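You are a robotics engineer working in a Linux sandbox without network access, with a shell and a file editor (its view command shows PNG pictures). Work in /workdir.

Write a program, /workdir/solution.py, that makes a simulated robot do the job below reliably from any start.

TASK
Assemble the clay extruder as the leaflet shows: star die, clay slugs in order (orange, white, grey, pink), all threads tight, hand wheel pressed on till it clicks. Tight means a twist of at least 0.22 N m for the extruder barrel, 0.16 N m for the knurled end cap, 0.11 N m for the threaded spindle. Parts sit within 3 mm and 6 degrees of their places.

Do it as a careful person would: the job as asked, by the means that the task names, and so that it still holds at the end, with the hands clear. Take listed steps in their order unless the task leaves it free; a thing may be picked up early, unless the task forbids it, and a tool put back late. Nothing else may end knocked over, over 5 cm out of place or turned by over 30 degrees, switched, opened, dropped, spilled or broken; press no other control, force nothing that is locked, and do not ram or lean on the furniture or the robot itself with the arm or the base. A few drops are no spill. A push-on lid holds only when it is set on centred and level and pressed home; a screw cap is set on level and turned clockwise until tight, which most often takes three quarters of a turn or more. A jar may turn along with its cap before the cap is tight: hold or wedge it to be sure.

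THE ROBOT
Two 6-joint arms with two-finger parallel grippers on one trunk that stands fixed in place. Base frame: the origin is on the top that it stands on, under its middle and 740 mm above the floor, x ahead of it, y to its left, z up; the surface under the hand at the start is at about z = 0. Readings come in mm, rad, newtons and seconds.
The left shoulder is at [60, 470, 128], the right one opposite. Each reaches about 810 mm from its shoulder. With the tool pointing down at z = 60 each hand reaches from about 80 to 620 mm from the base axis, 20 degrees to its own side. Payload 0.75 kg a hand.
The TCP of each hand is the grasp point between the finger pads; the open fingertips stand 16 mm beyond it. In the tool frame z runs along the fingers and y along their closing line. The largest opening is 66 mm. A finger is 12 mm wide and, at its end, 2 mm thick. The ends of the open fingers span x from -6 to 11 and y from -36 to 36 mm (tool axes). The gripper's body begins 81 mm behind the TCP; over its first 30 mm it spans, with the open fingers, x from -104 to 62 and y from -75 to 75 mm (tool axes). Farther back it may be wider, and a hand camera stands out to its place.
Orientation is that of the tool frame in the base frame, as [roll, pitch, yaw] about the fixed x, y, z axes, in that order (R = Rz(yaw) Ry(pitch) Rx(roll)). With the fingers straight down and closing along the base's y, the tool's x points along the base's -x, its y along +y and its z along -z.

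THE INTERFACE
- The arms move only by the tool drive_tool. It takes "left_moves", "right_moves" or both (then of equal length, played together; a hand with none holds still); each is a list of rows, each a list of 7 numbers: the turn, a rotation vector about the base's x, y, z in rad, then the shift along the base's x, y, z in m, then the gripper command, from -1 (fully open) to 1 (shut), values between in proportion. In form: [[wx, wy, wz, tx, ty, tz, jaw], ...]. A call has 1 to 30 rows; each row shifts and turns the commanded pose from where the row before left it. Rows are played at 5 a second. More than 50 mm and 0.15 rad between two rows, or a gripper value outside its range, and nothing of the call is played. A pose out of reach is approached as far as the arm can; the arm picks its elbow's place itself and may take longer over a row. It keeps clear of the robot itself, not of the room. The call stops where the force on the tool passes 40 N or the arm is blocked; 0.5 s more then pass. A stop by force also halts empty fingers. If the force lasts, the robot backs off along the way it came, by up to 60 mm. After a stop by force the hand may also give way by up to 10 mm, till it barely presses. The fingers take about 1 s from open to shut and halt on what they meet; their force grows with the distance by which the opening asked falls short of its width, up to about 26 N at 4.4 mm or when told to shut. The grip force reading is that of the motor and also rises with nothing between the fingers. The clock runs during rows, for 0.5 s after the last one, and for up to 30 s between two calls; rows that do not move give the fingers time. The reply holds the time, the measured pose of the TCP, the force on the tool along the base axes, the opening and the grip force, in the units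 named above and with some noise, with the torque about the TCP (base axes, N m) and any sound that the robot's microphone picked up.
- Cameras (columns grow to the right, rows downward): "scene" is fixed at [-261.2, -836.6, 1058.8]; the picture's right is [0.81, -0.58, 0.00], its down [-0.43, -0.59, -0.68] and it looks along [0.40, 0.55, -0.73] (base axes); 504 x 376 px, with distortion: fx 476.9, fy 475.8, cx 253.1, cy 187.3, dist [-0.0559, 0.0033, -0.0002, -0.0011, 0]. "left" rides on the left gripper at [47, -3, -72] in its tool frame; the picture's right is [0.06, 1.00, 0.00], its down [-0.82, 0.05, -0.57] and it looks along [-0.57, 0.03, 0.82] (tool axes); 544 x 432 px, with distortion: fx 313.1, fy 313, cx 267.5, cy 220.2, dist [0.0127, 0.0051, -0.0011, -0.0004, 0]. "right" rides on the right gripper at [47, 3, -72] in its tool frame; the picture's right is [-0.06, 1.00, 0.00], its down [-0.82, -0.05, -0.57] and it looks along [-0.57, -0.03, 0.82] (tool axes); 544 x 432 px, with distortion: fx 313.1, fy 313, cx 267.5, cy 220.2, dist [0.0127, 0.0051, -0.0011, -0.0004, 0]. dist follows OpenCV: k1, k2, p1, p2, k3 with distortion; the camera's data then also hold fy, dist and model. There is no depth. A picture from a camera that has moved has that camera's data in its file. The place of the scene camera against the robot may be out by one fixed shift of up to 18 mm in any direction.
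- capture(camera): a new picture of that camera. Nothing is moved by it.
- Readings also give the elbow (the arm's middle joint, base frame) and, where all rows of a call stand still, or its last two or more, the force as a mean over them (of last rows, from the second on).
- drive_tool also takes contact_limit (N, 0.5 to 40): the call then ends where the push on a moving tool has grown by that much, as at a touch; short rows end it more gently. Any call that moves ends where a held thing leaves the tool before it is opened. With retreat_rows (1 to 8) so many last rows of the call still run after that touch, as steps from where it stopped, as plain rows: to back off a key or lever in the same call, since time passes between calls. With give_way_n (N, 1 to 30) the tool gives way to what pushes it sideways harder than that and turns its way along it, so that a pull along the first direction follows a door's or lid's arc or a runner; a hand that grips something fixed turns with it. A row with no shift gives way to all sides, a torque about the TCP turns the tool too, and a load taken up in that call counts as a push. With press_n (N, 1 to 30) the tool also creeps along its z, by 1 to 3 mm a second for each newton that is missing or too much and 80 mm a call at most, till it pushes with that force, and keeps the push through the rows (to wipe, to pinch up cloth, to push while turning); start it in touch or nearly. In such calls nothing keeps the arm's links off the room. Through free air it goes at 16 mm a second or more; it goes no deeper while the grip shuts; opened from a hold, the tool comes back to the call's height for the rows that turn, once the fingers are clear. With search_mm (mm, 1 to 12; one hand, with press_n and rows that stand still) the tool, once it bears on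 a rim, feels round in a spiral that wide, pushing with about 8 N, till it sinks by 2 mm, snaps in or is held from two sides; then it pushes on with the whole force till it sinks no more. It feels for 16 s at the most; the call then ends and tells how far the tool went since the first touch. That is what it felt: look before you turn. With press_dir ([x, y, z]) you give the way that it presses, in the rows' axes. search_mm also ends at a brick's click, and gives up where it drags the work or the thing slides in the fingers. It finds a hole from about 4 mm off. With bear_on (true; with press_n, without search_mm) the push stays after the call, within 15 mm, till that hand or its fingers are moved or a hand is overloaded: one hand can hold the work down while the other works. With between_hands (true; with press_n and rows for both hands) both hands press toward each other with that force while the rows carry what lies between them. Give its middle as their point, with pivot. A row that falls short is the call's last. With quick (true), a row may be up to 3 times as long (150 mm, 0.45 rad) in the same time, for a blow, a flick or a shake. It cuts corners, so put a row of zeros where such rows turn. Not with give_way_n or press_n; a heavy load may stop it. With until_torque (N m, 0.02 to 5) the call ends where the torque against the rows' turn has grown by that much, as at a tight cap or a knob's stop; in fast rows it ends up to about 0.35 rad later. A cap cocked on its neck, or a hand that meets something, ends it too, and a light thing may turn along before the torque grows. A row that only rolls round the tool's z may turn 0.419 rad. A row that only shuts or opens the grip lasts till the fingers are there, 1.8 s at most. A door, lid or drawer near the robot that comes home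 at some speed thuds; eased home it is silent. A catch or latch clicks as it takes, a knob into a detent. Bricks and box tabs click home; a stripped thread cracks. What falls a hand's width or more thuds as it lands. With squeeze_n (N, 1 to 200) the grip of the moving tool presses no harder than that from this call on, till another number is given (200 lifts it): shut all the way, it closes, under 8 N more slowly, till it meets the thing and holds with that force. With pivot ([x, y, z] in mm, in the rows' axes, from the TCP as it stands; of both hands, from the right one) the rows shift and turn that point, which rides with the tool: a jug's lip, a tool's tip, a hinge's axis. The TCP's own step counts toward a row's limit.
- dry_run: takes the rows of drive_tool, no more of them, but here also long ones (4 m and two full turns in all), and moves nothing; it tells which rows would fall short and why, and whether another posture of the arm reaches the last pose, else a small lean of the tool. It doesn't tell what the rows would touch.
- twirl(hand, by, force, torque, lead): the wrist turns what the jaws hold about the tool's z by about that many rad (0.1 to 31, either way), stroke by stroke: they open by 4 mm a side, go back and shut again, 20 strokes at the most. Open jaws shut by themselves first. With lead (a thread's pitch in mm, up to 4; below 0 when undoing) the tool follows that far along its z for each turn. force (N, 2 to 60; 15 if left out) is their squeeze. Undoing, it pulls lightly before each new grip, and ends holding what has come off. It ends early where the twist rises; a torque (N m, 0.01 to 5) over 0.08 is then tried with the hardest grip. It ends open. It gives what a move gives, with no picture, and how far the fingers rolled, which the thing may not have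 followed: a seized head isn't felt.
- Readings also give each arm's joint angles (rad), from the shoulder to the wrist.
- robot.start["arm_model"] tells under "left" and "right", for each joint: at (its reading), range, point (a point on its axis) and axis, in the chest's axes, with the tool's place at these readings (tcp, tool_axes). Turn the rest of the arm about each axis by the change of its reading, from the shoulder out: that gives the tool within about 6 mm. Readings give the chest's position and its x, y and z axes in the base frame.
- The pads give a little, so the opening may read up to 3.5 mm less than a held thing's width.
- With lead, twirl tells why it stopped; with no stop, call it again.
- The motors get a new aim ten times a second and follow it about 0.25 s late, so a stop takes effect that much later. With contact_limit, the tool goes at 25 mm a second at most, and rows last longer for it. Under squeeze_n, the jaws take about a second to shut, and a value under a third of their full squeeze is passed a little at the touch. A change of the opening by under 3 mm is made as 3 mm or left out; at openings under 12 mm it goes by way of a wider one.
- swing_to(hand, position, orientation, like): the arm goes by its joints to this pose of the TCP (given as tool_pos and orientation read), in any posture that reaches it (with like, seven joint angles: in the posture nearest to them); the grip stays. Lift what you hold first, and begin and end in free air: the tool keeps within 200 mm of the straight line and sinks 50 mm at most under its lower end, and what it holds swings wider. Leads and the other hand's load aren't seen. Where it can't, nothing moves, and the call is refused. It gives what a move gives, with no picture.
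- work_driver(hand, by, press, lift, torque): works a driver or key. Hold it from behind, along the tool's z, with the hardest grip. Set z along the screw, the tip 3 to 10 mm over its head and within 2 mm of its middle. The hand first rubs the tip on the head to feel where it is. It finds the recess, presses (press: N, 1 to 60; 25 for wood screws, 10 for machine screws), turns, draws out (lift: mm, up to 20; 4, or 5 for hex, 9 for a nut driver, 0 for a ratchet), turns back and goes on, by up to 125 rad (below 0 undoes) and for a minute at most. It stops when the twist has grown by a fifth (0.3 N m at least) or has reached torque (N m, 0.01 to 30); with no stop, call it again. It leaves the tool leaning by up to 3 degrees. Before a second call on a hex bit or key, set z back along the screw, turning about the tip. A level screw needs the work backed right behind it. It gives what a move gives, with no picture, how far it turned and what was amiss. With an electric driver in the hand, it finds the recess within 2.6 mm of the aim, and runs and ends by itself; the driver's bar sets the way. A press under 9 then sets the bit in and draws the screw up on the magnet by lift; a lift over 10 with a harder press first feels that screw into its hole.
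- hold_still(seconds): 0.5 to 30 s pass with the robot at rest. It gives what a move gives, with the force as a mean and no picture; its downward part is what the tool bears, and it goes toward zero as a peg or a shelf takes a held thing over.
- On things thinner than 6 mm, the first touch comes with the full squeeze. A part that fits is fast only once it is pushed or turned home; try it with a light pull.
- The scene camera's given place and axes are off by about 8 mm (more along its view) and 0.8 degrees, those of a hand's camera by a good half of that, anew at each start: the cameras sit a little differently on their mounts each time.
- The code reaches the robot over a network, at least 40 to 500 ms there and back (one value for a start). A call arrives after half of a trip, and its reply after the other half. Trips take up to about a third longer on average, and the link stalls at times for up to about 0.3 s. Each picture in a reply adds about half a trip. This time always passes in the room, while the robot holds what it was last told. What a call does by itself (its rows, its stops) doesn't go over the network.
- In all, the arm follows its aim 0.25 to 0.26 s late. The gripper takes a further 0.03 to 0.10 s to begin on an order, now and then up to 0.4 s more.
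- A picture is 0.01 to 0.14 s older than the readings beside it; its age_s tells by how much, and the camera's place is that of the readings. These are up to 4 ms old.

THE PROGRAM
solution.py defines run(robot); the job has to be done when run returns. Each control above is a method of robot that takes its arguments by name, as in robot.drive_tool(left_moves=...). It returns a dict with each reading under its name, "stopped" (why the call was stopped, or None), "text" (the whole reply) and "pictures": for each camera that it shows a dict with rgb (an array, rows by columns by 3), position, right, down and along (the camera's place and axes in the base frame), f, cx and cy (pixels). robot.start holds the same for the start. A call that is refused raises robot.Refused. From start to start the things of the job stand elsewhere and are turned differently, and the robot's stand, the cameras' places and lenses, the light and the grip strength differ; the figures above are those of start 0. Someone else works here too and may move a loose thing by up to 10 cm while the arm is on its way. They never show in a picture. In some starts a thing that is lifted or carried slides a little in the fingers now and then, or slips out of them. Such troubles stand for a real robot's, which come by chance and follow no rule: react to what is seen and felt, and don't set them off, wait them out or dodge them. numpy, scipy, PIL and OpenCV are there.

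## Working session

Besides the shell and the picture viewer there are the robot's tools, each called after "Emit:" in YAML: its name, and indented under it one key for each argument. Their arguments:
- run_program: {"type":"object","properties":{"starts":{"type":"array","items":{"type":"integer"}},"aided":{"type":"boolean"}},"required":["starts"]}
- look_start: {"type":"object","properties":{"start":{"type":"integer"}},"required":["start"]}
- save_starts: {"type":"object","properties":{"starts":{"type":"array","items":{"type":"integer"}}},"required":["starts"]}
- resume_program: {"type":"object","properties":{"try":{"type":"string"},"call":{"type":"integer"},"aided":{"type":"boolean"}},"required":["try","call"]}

Start 0 reads:
time_s: 0.0
left_tool_pos: [348.1, 55.9, 225.5]
left_orientation: [3.122, -0.014, 3.135]
left_force: [-0.2, -0.3, -0.5]
left_moment: [0.0, -0.02, -0.03]
left_gripper_width: 66.0
left_grasp_force: 0.1
left_joint angles: [0.963, 0.618, 0.0, 0.658, 0.002, 1.89, 0.955]
left_elbow: [187.0, 287.0, 338.1]
right_tool_pos: [420.3, -387.2, 255.3]
right_orientation: [-3.136, -0.019, -3.142]
right_force: [0.0, 0.4, 0.3]
right_moment: [-0.01, 0.0, 0.0]
right_gripper_width: 66.0
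right_grasp_force: 0.1
right_joint angles: [0.227, 0.054, 0.0, 1.415, 0.0, 1.695, 0.227]
right_elbow: [134.0, -453.0, 423.9]
chest position: [-0.0, -0.0, 128.2]
chest axes: [[1.0, 0.0, 0.0], [0.0, 1.0, 0.0], [0.0, 0.0, 1.0]]
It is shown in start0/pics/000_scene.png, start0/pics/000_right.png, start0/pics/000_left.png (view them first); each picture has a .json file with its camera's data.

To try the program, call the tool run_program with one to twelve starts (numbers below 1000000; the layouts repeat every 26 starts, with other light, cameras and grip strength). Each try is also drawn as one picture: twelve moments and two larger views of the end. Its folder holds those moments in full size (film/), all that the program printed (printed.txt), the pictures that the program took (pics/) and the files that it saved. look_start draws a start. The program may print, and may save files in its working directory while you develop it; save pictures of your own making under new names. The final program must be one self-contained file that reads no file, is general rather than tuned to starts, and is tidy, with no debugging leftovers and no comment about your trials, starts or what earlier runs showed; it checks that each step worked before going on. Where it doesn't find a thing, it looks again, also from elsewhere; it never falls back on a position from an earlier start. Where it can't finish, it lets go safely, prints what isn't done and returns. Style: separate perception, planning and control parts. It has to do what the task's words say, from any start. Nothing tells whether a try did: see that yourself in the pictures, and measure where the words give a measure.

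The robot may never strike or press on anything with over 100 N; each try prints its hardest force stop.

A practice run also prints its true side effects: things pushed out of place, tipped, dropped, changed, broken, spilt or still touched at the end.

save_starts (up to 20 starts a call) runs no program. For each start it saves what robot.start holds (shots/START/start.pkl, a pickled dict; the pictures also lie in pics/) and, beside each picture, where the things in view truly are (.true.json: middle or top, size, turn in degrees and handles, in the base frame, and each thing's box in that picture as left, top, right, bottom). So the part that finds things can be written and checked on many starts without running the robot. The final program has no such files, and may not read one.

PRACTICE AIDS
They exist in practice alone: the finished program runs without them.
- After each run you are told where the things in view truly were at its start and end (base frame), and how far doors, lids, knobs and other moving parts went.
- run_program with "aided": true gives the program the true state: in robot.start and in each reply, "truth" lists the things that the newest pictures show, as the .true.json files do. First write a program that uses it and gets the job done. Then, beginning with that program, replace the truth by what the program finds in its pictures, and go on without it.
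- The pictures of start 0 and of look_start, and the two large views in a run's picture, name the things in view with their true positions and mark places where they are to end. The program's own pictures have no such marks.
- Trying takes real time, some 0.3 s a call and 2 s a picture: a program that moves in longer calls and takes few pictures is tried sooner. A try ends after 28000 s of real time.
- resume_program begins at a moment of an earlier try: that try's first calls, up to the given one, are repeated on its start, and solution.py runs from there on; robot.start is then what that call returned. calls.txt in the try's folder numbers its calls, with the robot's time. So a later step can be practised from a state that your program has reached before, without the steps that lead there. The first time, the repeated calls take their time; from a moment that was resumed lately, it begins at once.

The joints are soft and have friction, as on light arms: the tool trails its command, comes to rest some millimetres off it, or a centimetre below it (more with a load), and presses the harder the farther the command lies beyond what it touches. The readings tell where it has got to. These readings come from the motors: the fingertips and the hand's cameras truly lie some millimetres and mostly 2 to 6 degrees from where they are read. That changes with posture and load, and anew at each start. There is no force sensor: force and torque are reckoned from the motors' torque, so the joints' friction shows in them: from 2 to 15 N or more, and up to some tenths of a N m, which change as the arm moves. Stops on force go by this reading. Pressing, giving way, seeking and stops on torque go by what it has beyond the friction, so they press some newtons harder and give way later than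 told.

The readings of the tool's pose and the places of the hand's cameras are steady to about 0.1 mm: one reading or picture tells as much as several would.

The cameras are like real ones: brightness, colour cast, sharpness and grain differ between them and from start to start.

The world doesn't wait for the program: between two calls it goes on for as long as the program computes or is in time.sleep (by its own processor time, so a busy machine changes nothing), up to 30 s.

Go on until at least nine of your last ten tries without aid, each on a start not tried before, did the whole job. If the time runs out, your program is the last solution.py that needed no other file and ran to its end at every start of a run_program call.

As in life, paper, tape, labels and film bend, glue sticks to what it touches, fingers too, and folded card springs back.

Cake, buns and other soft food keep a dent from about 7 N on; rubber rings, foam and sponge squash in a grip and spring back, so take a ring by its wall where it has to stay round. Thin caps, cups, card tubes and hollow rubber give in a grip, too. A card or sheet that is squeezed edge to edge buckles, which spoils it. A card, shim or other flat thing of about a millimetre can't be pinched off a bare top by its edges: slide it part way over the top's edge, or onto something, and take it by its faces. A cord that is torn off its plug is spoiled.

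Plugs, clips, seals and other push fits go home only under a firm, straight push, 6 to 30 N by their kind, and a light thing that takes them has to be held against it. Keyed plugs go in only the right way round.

```bash
cd /workdir; ls -laR . | head -100; nproc; free -g; python3 -c "import numpy, scipy, cv2, PIL; print(numpy.__version__, scipy.__version__, cv2.__version__, PIL.__version__)"; python3 --version
```

```text
.:
total 16
drwxr-xr-x  4 agent agent 4096 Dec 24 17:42 .
drwxr-xr-x 22 root  root  4096 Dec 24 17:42 ..
drwxr-xr-x  2 agent agent 4096 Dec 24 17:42 pics
drwxr-xr-x  3 agent agent 4096 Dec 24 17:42 start0

./pics:
total 8
drwxr-xr-x 2 agent agent 4096 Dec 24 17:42 .
drwxr-xr-x 4 agent agent 4096 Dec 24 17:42 ..

./start0:
total 12
drwxr-xr-x 3 agent agent 4096 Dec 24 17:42 .
drwxr-xr-x 4 agent agent 4096 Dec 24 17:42 ..
drwxr-xr-x 2 agent agent 4096 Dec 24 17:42 pics

./start0/pics:
total 844
drwxr-xr-x 2 agent agent   4096 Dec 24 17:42 .
drwxr-xr-x 3 agent agent   4096 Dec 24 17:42 ..
-rw-r--r-- 1 agent agent    271 Jan  1  1970 000_left.json
-rw-r--r-- 1 agent agent 289120 Jan  1  1970 000_left.png
-rw-r--r-- 1 agent agent    277 Jan  1  1970 000_right.json
-rw-r--r-- 1 agent agent 258239 Jan  1  1970 000_right.png
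-rw-r--r-- 1 agent agent    277 Jan  1  1970 000_scene.json
-rw-r--r-- 1 agent agent 289641 Jan  1  1970 000_scene.png
2
               total        used        free      shared  buff/cache   available
Mem:               3           0           3           0           0           3
Swap:              0           0           0
2.3.5 1.16.1 4.12.0 12.3.0
Python 3.13.15
```

View /workdir/start0/pics/000_scene.png

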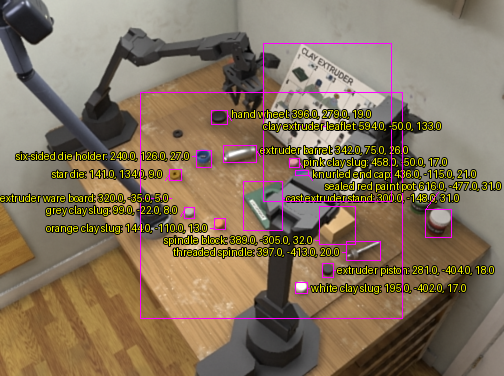

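View /workdir/start0/pics/000_right.png

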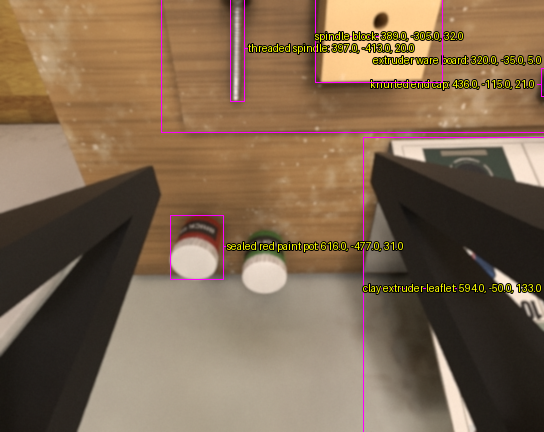

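View /workdir/start0/pics/000_left.png

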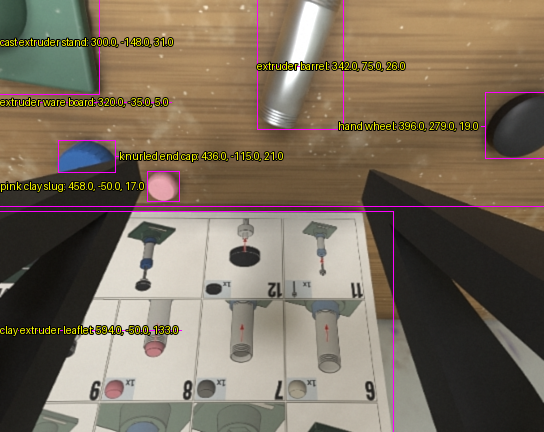

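Emit:
save_starts:
  starts: [0,1,2,3,4,5,6,7,8,9,10,11,12,13,14,15,16,17,18,19]

```text
shots/0: start.pkl, pics/000_scene.true.json, pics/000_right.true.json, pics/000_left.true.json
shots/1: start.pkl, pics/000_scene.true.json, pics/000_right.true.json, pics/000_left.true.json
shots/2: start.pkl, pics/000_scene.true.json, pics/000_right.true.json, pics/000_left.true.json
shots/3: start.pkl, pics/000_scene.true.json, pics/000_right.true.json, pics/000_left.true.json
shots/4: start.pkl, pics/000_scene.true.json, pics/000_right.true.json, pics/000_left.true.json
shots/5: start.pkl, pics/000_scene.true.json, pics/000_right.true.json, pics/000_left.true.json
shots/6: start.pkl, pics/000_scene.true.json, pics/000_right.true.json, pics/000_left.true.json
shots/7: start.pkl, pics/000_scene.true.json, pics/000_right.true.json, pics/000_left.true.json
shots/8: start.pkl, pics/000_scene.true.json, pics/000_right.true.json, pics/000_left.true.json
shots/9: start.pkl, pics/000_scene.true.json, pics/000_right.true.json, pics/000_left.true.json
shots/10: start.pkl, pics/000_scene.true.json, pics/000_right.true.json, pics/000_left.true.json
shots/11: start.pkl, pics/000_scene.true.json, pics/000_right.true.json, pics/000_left.true.json
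shots/12: start.pkl, pics/000_scene.true.json, pics/000_right.true.json, pics/000_left.true.json
shots/13: start.pkl, pics/000_scene.true.json, pics/000_right.true.json, pics/000_left.true.json
shots/14: start.pkl, pics/000_scene.true.json, pics/000_right.true.json, pics/000_left.true.json
shots/15: start.pkl, pics/000_scene.true.json, pics/000_right.true.json, pics/000_left.true.json
shots/16: start.pkl, pics/000_scene.true.json, pics/000_right.true.json, pics/000_left.true.json
shots/17: start.pkl, pics/000_scene.true.json, pics/000_right.true.json, pics/000_left.true.json
shots/18: start.pkl, pics/000_scene.true.json, pics/000_right.true.json, pics/000_left.true.json
shots/19: start.pkl, pics/000_scene.true.json, pics/000_right.true.json, pics/000_left.true.json
```

```bash
cd /workdir; cat start0/pics/*.json; ls -R shots | head -40
```

```text
{"position": [302.2, 50.0, 297.6], "right": [-0.0532, 0.9984, 0.0202], "down": [0.8255, 0.0325, 0.5636], "along": [0.562, 0.0466, -0.8258], "f": 313.1, "cx": 267.5, "cy": 220.2, "fy": 313.0, "dist": [0.0127, 0.0051, -0.0011, -0.0004, 0], "model": "radial", "age_s": 0.12}{"position": [373.4, -383.9, 326.6], "right": [0.0593, 0.9982, -0.0066], "down": [0.8285, -0.0456, 0.5582], "along": [0.5569, -0.0386, -0.8296], "f": 313.1, "cx": 267.5, "cy": 220.2, "fy": 313.0, "dist": [0.0127, 0.0051, -0.0011, -0.0004, 0], "model": "radial", "age_s": 0.109}{"position": [-261.2, -836.6, 1058.8], "right": [0.8121, -0.5835, 0.0], "down": [-0.4268, -0.594, -0.6819], "along": [0.3979, 0.5537, -0.7315], "f": 476.9, "cx": 253.1, "cy": 187.3, "fy": 475.8, "dist": [-0.0559, 0.0033, -0.0002, -0.0011, 0], "model": "radial", "age_s": 0.111}shots:
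0
1
10
11
12
13
14
15
16
17
18
19
2
3
4
5
6
7
8
9

shots/0:
pics
start.pkl

shots/0/pics:
000_left.json
000_left.png
000_left.true.json
000_right.json
000_right.png
000_right.true.json
000_scene.json
000_scene.png
000_scene.true.json

shots/1:
pics
start.pkl
```

```bash
cd /workdir; python3 -c "
import json,pickle
d=json.load(open('shots/0/pics/000_scene.true.json'))
print(type(d))
for x in (d if isinstance(d,list) else d.items()): print(x)
s=pickle.load(open('shots/0/start.pkl','rb'))
for k,v in s.items():
    if k!='pictures': print(k, v)
print({k:{kk:(vv if kk!='rgb' else vv.shape) for kk,vv in v.items()} for k,v in s['pictures'].items()})
"
```

```text
<class 'dict'>
('time_s', 0.0)
('things', [{'name': 'cast extruder stand', 'centre': [300.0, -148.0, 31.0], 'size': [140.0, 120.0, 44.0], 'yaw': -98.0, 'tilt': 0, 'foot_top_z': [9.0, 53.0], 'box': [243, 181, 282, 230]}, {'name': 'six-sided die holder', 'centre': [240.0, 126.0, 27.0], 'size': [44.0, 46.0, 35.0], 'yaw': -90.0, 'tilt': 0, 'foot_top_z': [9.0, 44.0], 'box': [196, 150, 211, 167]}, {'name': 'star die', 'centre': [141.0, 134.0, 9.0], 'size': [34.0, 34.0, 9.0], 'yaw': 88.0, 'tilt': 18, 'foot_top_z': [0.0, 19.0], 'box': [169, 169, 181, 180]}, {'name': 'orange clay slug', 'centre': [144.0, -110.0, 13.0], 'size': [27.0, 27.0, 16.0], 'yaw': -38.0, 'tilt': 27, 'foot_top_z': [-3.0, 28.0], 'box': [214, 218, 225, 229]}, {'name': 'white clay slug', 'centre': [195.0, -402.0, 17.0], 'size': [27.0, 27.0, 16.0], 'yaw': 18.0, 'tilt': 0, 'foot_top_z': [9.0, 25.0], 'box': [295, 282, 307, 293]}, {'name': 'grey clay slug', 'centre': [99.0, -22.0, 8.0], 'size': [27.0, 27.0, 16.0], 'yaw': -73.0, 'tilt': 0, 'foot_top_z': [0.0, 16.0], 'box': [184, 207, 194, 218]}, {'name': 'pink clay slug', 'centre': [458.0, -50.0, 17.0], 'size':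 [27.0, 27.0, 16.0], 'yaw': -152.0, 'tilt': 0, 'foot_top_z': [9.0, 25.0], 'box': [289, 158, 299, 167]}, {'name': 'extruder piston', 'centre': [281.0, -404.0, 18.0], 'size': [28.0, 28.0, 18.0], 'yaw': 66.0, 'tilt': 0, 'foot_top_z': [9.0, 27.0], 'box': [322, 263, 333, 277]}, {'name': 'extruder barrel', 'centre': [342.0, 75.0, 26.0], 'size': [34.0, 34.0, 95.0], 'yaw': 73.0, 'tilt': 90, 'foot_top_z': [7.0, 45.0], 'box': [223, 145, 256, 162]}, {'name': 'knurled end cap', 'centre': [436.0, -115.0, 21.0], 'size': [45.0, 45.0, 23.0], 'yaw': -55.0, 'tilt': 0, 'foot_top_z': [9.0, 32.0], 'box': [295, 170, 308, 175]}, {'name': 'threaded spindle', 'centre': [397.0, -413.0, 20.0], 'size': [28.0, 28.0, 108.0], 'yaw': -68.0, 'tilt': 84, 'foot_top_z': [-3.0, 42.0], 'box': [346, 241, 380, 260]}, {'name': 'hand wheel', 'centre': [396.0, 279.0, 19.0], 'size': [54.0, 54.0, 19.0], 'yaw': -14.0, 'tilt': 0, 'foot_top_z': [9.0, 28.0], 'box': [211, 110, 227, 124]}, {'name': 'extruder ware board', 'centre': [320.0, -35.0, 5.0], 'size': [880.0, 330.0, 9.0], 'yaw': -90.0, 'tilt': 0, 'foot_top_z': [0.0, 9.0], 'box': [140, 92, 402, 318]}, {'name': 'spindle block', 'centre': [389.0, -305.0, 32.0], 'size': [80.0, 80.0, 45.0], 'yaw': -90.0, 'tilt': 0, 'foot_top_z': [9.0, 54.0], 'box': [319, 206, 355, 244]}, {'name': 'clay extruder leaflet', 'centre': [594.0, -50.0, 133.0], 'size': [420.0, 193.0, 265.0], 'yaw': -90.0, 'tilt': 0, 'foot_top_z': [0.0, 265.0], 'box': [263, 43, 391, 201]}, {'name': 'sealed red paint pot', 'centre': [616.0, -477.0, 31.0], 'size': [52.0, 52.0, 62.0], 'yaw': -78.0, 'tilt': 0, 'foot_top_z': [0.0, 62.0], 'box': [425, 209, 451, 237]}])
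stopped None
text time_s: 0.0
left_tool_pos: [348.1, 55.9, 225.5]
left_orientation: [3.122, -0.014, 3.135]
left_force: [-0.2, -0.3, -0.5]
left_moment: [0.0, -0.02, -0.03]
left_gripper_width: 66.0
left_grasp_force: 0.1
left_joint angles: [0.963, 0.618, 0.0, 0.658, 0.002, 1.89, 0.955]
left_elbow: [187.0, 287.0, 338.1]
right_tool_pos: [420.3, -387.2, 255.3]
right_orientation: [-3.136, -0.019, -3.142]
right_force: [0.0, 0.4, 0.3]
right_moment: [-0.01, 0.0, 0.0]
right_gripper_width: 66.0
right_grasp_force: 0.1
right_joint angles: [0.227, 0.054, 0.0, 1.415, 0.0, 1.695, 0.227]
right_elbow: [134.0, -453.0, 423.9]
chest position: [-0.0, -0.0, 128.2]
chest axes: [[1.0, 0.0, 0.0], [0.0, 1.0, 0.0], [0.0, 0.0, 1.0]]
time_s 0.0
left_tool_pos [348.1, 55.9, 225.5]
left_orientation [3.122, -0.014, 3.135]
left_force [-0.2, -0.3, -0.5]
left_moment [0.0, -0.02, -0.03]
left_gripper_width 66.0
left_grasp_force 0.1
left_joint angles [0.963, 0.618, 0.0, 0.658, 0.002, 1.89, 0.955]
left_elbow [187.0, 287.0, 338.1]
right_tool_pos [420.3, -387.2, 255.3]
right_orientation [-3.136, -0.019, -3.142]
right_force [0.0, 0.4, 0.3]
right_moment [-0.01, 0.0, 0.0]
right_gripper_width 66.0
right_grasp_force 0.1
right_joint angles [0.227, 0.054, 0.0, 1.415, 0.0, 1.695, 0.227]
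right_elbow [134.0, -453.0, 423.9]
chest position [-0.0, -0.0, 128.2]
chest axes [[1.0, 0.0, 0.0], [0.0, 1.0, 0.0], [0.0, 0.0, 1.0]]
arm_model {'left': {'at': [0.96272, 0.6182, 0.0, 0.65781, 0.00105, 1.89072, 0.95522], 'range': [[-3.05433, 3.05433], [-1.81514, 1.22173], [0.0, 0.0], [0.03491, 3.10669], [-3.05433, 3.05433], [-1.8326, 2.19911], [-3.05433, 3.05433]], 'point': [[60.0, 470.0, -48.0], [60.0, 470.0, 0.0], [60.0, 470.0, 0.0], [187.1, 287.5, 210.0], [296.4, 130.4, 268.1], [351.0, 51.9, 297.2], [349.5, 54.0, 192.5]], 'axis': [[0.0, 0.0, -1.0], [0.8207, 0.5713, 0.0], [0.0, 0.0, 0.0], [0.8207, 0.5713, 0.0], [-0.5466, 0.7853, -0.2906], [0.8209, 0.571, -0.001], [0.0151, -0.02, 0.9997]], 'slides': [False, False, False, False, False, False, False], 'tcp': [348.1, 55.9, 97.5], 'tool_axes': [[-0.9999, 0.0069, 0.0144], [0.0072, 0.9998, 0.0199], [-0.0143, 0.02, -0.9997]]}, 'right': {'at': [0.22672, 0.05341, 0.0, 1.41511, -0.00035, 1.69437, 0.22602], 'range': [[-3.05433, 3.05433], [-1.81514, 1.22173], [0.0, 0.0], [0.03491, 3.10669], [-3.05433, 3.05433], [-1.8326, 2.19911], [-3.05433, 3.05433]], 'point': [[60.0, -470.0, -48.0], [60.0, -470.0, 0.0], [60.0, -470.0, 0.0], [133.6, -453.0, 296.4], [327.4, -408.3, 316.8], [424.4, -385.9, 327.0], [422.2, -386.5, 222.3]], 'axis': [[0.0, 0.0, 1.0], [-0.2248, 0.9744, 0.0], [0.0, 0.0, 0.0], [-0.2248, 0.9744, 0.0], [0.9693, 0.2236, 0.102], [-0.2248, 0.9744, -0.0003], [-0.0209, -0.0051, -0.9998]], 'slides': [False, False, False, False, False, False, False], 'tcp': [420.3, -387.0, 127.3], 'tool_axes': [[-0.9998, 0.0002, 0.0201], [0.0001, 1.0, -0.0051], [-0.0201, -0.0051, -0.9998]]}}
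{'scene': {'position': array([-261.2, -836.6, 1058.8]), 'right': array([ 0.8121, -0.5835,  0.    ]), 'down': array([-0.4268, -0.594 , -0.6819]), 'along': array([ 0.3979,  0.5537, -0.7315]), 'f': 476.9, 'cx': 253.1, 'cy': 187.3, 'fy': 475.8, 'dist': array([-0.0559,  0.0033, -0.0002, -0.0011,  0.    ]), 'model': 'radial', 'age_s': 0.111, 'rgb': (376, 504, 3)}, 'right': {'position': array([ 373.4, -383.9,  326.6]), 'right': array([ 0.0593,  0.9982, -0.0066]), 'down': array([ 0.8285, -0.0456,  0.5582]), 'along': array([ 0.5569, -0.0386, -0.8296]), 'f': 313.1, 'cx': 267.5, 'cy': 220.2, 'fy': 313.0, 'dist': array([ 0.0127,  0.0051, -0.0011, -0.0004,  0.    ]), 'model': 'radial', 'age_s': 0.109, 'rgb': (432, 544, 3)}, 'left': {'position': array([302.2,  50. , 297.6]), 'right': array([-0.0532,  0.9984,  0.0202]), 'down': array([0.8255, 0.0325, 0.5636]), 'along': array([ 0.562 ,  0.0466, -0.8258]), 'f': 313.1, 'cx': 267.5, 'cy': 220.2, 'fy': 313.0, 'dist': array([ 0.0127,  0.0051, -0.0011, -0.0004,  0.    ]), 'model': 'radial', 'age_s': 0.12, 'rgb': (432, 544, 3)}}
```

Emit:
save_starts:
  starts: [20,21,22,23,24,25]

```text
shots/20: start.pkl, pics/000_scene.true.json, pics/000_right.true.json, pics/000_left.true.json
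shots/21: start.pkl, pics/000_scene.true.json, pics/000_right.true.json, pics/000_left.true.json
shots/22: start.pkl, pics/000_scene.true.json, pics/000_right.true.json, pics/000_left.true.json
shots/23: start.pkl, pics/000_scene.true.json, pics/000_right.true.json, pics/000_left.true.json
shots/24: start.pkl, pics/000_scene.true.json, pics/000_right.true.json, pics/000_left.true.json
shots/25: start.pkl, pics/000_scene.true.json, pics/000_right.true.json, pics/000_left.true.json
```

```bash
cd /workdir; mkdir -p dev out; cat > dev/mont.py <<'E'
import pickle, numpy as np, cv2, json
ims=[]
for s in range(26):
    d=pickle.load(open(f'shots/{s}/start.pkl','rb'))
    im=d['pictures']['scene']['rgb'][...,::-1].copy()
    cv2.putText(im,str(s),(5,20),0,0.7,(0,255,255),2)
    ims.append(im)
for k in range(0,26,9):
    g=ims[k:k+9]
    while len(g)<9: g.append(np.zeros_like(ims[0]))
    g=[cv2.resize(x,(504,376)) for x in g]
    cv2.imwrite(f'out/scenes{k}.png',np.vstack([np.hstack(g[i:i+3]) for i in (0,3,6)]))
for s in range(26):
    d=pickle.load(open(f'shots/{s}/start.pkl','rb'))
    print(s,{k:(v['rgb'].shape,v['f']) for k,v in d['pictures'].items()}, d['pictures']['scene']['position'], d['left_tool_pos'], d['right_tool_pos'], d['arm_model']['left']['point'][1], d['chest position'])
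E
python3 dev/mont.py
```

```text
0 {'scene': ((376, 504, 3), 476.9), 'right': ((432, 544, 3), 313.1), 'left': ((432, 544, 3), 313.1)} [-261.2 -836.6 1058.8] [348.1, 55.9, 225.5] [420.3, -387.2, 255.3] [60.0, 470.0, 0.0] [-0.0, -0.0, 128.2]
1 {'scene': ((376, 504, 3), 476.9), 'right': ((432, 544, 3), 313.1), 'left': ((432, 544, 3), 313.1)} [-189.2 -448.6  752.6] [338.8, 99.2, 247.3] [360.7, -209.5, 226.5] [60.0, 470.0, 0.0] [-0.1, -0.0, 128.0]
2 {'scene': ((376, 504, 3), 476.9), 'right': ((432, 544, 3), 313.1), 'left': ((432, 544, 3), 313.1)} [ -328.5 -1049.3  1297.8] [285.1, 43.4, 262.4] [302.9, -182.1, 287.7] [60.0, 470.0, 0.0] [-0.0, 0.0, 127.8]
3 {'scene': ((376, 504, 3), 409.6), 'right': ((432, 544, 3), 313.1), 'left': ((432, 544, 3), 313.1)} [101.1 490.6 787.6] [346.7, 63.7, 224.7] [317.5, -152.2, 225.6] [60.0, 470.0, 0.0] [0.0, -0.1, 128.1]
4 {'scene': ((376, 504, 3), 440.1), 'right': ((432, 544, 3), 313.1), 'left': ((432, 544, 3), 313.1)} [ -85.2  -57.9 1004.8] [286.6, 27.2, 225.5] [332.1, -254.0, 266.0] [60.0, 470.0, 0.0] [0.0, 0.0, 127.9]
5 {'scene': ((376, 504, 3), 476.9), 'right': ((432, 544, 3), 313.1), 'left': ((432, 544, 3), 313.1)} [-134.3  340.6  917.6] [348.2, 52.9, 224.1] [282.0, -213.6, 302.5] [60.0, 470.0, 0.0] [0.2, 0.0, 128.1]
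6 {'scene': ((376, 504, 3), 476.9), 'right': ((432, 544, 3), 313.1), 'left': ((432, 544, 3), 313.1)} [  -15.2 -1050.4   783.4] [285.4, 39.5, 258.0] [292.4, -299.9, 343.4] [60.0, 470.0, 0.0] [0.1, 0.1, 127.9]
7 {'scene': ((376, 504, 3), 476.9), 'right': ((432, 544, 3), 313.1), 'left': ((432, 544, 3), 313.1)} [-283.2 -523.6  659.3] [336.4, 107.4, 225.4] [301.2, -184.8, 284.6] [60.0, 470.0, 0.0] [0.1, -0.1, 128.0]
8 {'scene': ((376, 504, 3), 378.8), 'right': ((432, 544, 3), 313.1), 'left': ((432, 544, 3), 313.1)} [-115.  -129.6  967.5] [287.1, 17.0, 224.6] [320.8, -268.8, 287.7] [60.0, 470.0, 0.0] [0.2, -0.1, 127.9]
9 {'scene': ((376, 504, 3), 355.6), 'right': ((432, 544, 3), 313.1), 'left': ((432, 544, 3), 313.1)} [  -5.1 -155.4 1051.7] [288.0, 10.1, 224.2] [274.0, -224.9, 320.0] [60.0, 470.0, 0.0] [0.1, 0.2, 128.2]
10 {'scene': ((376, 504, 3), 476.9), 'right': ((432, 544, 3), 313.1), 'left': ((432, 544, 3), 313.1)} [-257.3 -952.1 1371.2] [297.3, 192.0, 287.6] [338.9, -92.9, 225.1] [60.0, 470.0, 0.0] [-0.1, -0.1, 127.9]
11 {'scene': ((376, 504, 3), 449.6), 'right': ((432, 544, 3), 313.1), 'left': ((432, 544, 3), 313.1)} [  85.8 -657.3  774.6] [341.7, 86.9, 225.9] [289.8, -203.6, 305.8] [60.0, 470.0, 0.0] [-0.2, 0.1, 128.1]
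12 {'scene': ((376, 504, 3), 433.3), 'right': ((432, 544, 3), 313.1), 'left': ((432, 544, 3), 313.1)} [ 119.2  -10.4 1029.2] [347.2, 59.1, 224.8] [299.0, -187.6, 263.5] [60.0, 470.0, 0.0] [-0.1, 0.0, 128.0]
13 {'scene': ((376, 504, 3), 371.2), 'right': ((432, 544, 3), 313.1), 'left': ((432, 544, 3), 313.1)} [-219.4 -553.4  797.6] [394.8, 469.3, 202.2] [284.7, -307.6, 336.2] [60.0, 470.0, 0.0] [-0.1, 0.0, 128.0]
14 {'scene': ((376, 504, 3), 476.9), 'right': ((432, 544, 3), 313.1), 'left': ((432, 544, 3), 313.1)} [-170.4   86.6 1320.8] [346.3, 64.2, 224.6] [318.6, -150.0, 226.0] [60.0, 470.0, 0.0] [-0.0, -0.2, 127.9]
15 {'scene': ((376, 504, 3), 457.9), 'right': ((432, 544, 3), 313.1), 'left': ((432, 544, 3), 313.1)} [  64.1   86.1 1033.3] [341.9, 85.9, 226.2] [309.1, -170.5, 273.6] [60.0, 470.0, 0.0] [-0.2, 0.1, 128.0]
16 {'scene': ((376, 504, 3), 476.9), 'right': ((432, 544, 3), 313.1), 'left': ((432, 544, 3), 313.1)} [ -96.9 -879.4 1049.4] [328.8, 130.1, 256.3] [327.3, -129.7, 226.9] [60.0, 470.0, 0.0] [0.1, -0.1, 127.8]
17 {'scene': ((376, 504, 3), 474.9), 'right': ((432, 544, 3), 313.1), 'left': ((432, 544, 3), 313.1)} [ 122.  -853.9  395.1] [350.8, 36.6, 224.2] [342.0, -289.0, 227.8] [60.0, 470.0, 0.0] [0.1, 0.0, 127.9]
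18 {'scene': ((376, 504, 3), 476.9), 'right': ((432, 544, 3), 313.1), 'left': ((432, 544, 3), 313.1)} [ -447.4 -1509.4   633.8] [350.8, 36.9, 225.4] [278.6, -218.8, 322.2] [60.0, 470.0, 0.0] [0.0, -0.1, 128.0]
19 {'scene': ((376, 504, 3), 476.9), 'right': ((432, 544, 3), 313.1), 'left': ((432, 544, 3), 313.1)} [-67.2 475.9 874.7] [318.7, 152.8, 226.3] [322.0, -143.5, 257.9] [60.0, 470.0, 0.0] [-0.1, 0.1, 127.8]
20 {'scene': ((376, 504, 3), 474.5), 'right': ((432, 544, 3), 313.1), 'left': ((432, 544, 3), 313.1)} [ -5.7 366.2 820.6] [325.3, 138.5, 226.0] [365.1, -200.9, 226.3] [60.0, 470.0, 0.0] [-0.0, -0.1, 128.1]
21 {'scene': ((376, 504, 3), 476.9), 'right': ((432, 544, 3), 313.1), 'left': ((432, 544, 3), 313.1)} [9.0000e-01 2.0660e+02 1.3475e+03] [275.3, 86.8, 279.8] [314.0, -160.1, 227.1] [60.0, 470.0, 0.0] [-0.1, 0.0, 128.0]
22 {'scene': ((376, 504, 3), 476.9), 'right': ((432, 544, 3), 313.1), 'left': ((432, 544, 3), 313.1)} [-485.8 -904.4 1412.9] [287.8, 11.6, 225.2] [327.1, -260.2, 228.3] [60.0, 470.0, 0.0] [0.1, 0.1, 128.1]
23 {'scene': ((376, 504, 3), 471.2), 'right': ((432, 544, 3), 313.1), 'left': ((432, 544, 3), 313.1)} [ 112.5 -849.4  523.9] [350.0, 42.4, 224.0] [324.9, -263.0, 265.1] [60.0, 470.0, 0.0] [0.0, 0.3, 128.0]
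24 {'scene': ((376, 504, 3), 476.9), 'right': ((432, 544, 3), 313.1), 'left': ((432, 544, 3), 313.1)} [-252.4 -556.2  729.8] [337.5, 101.5, 225.1] [318.6, -151.4, 257.8] [60.0, 470.0, 0.0] [0.1, -0.1, 128.0]
25 {'scene': ((376, 504, 3), 476.9), 'right': ((432, 544, 3), 313.1), 'left': ((432, 544, 3), 313.1)} [ -200.9 -1003.6  1437. ] [330.5, 122.9, 226.5] [329.6, -124.4, 226.3] [60.0, 470.0, 0.0] [-0.1, 0.0, 128.0]
```

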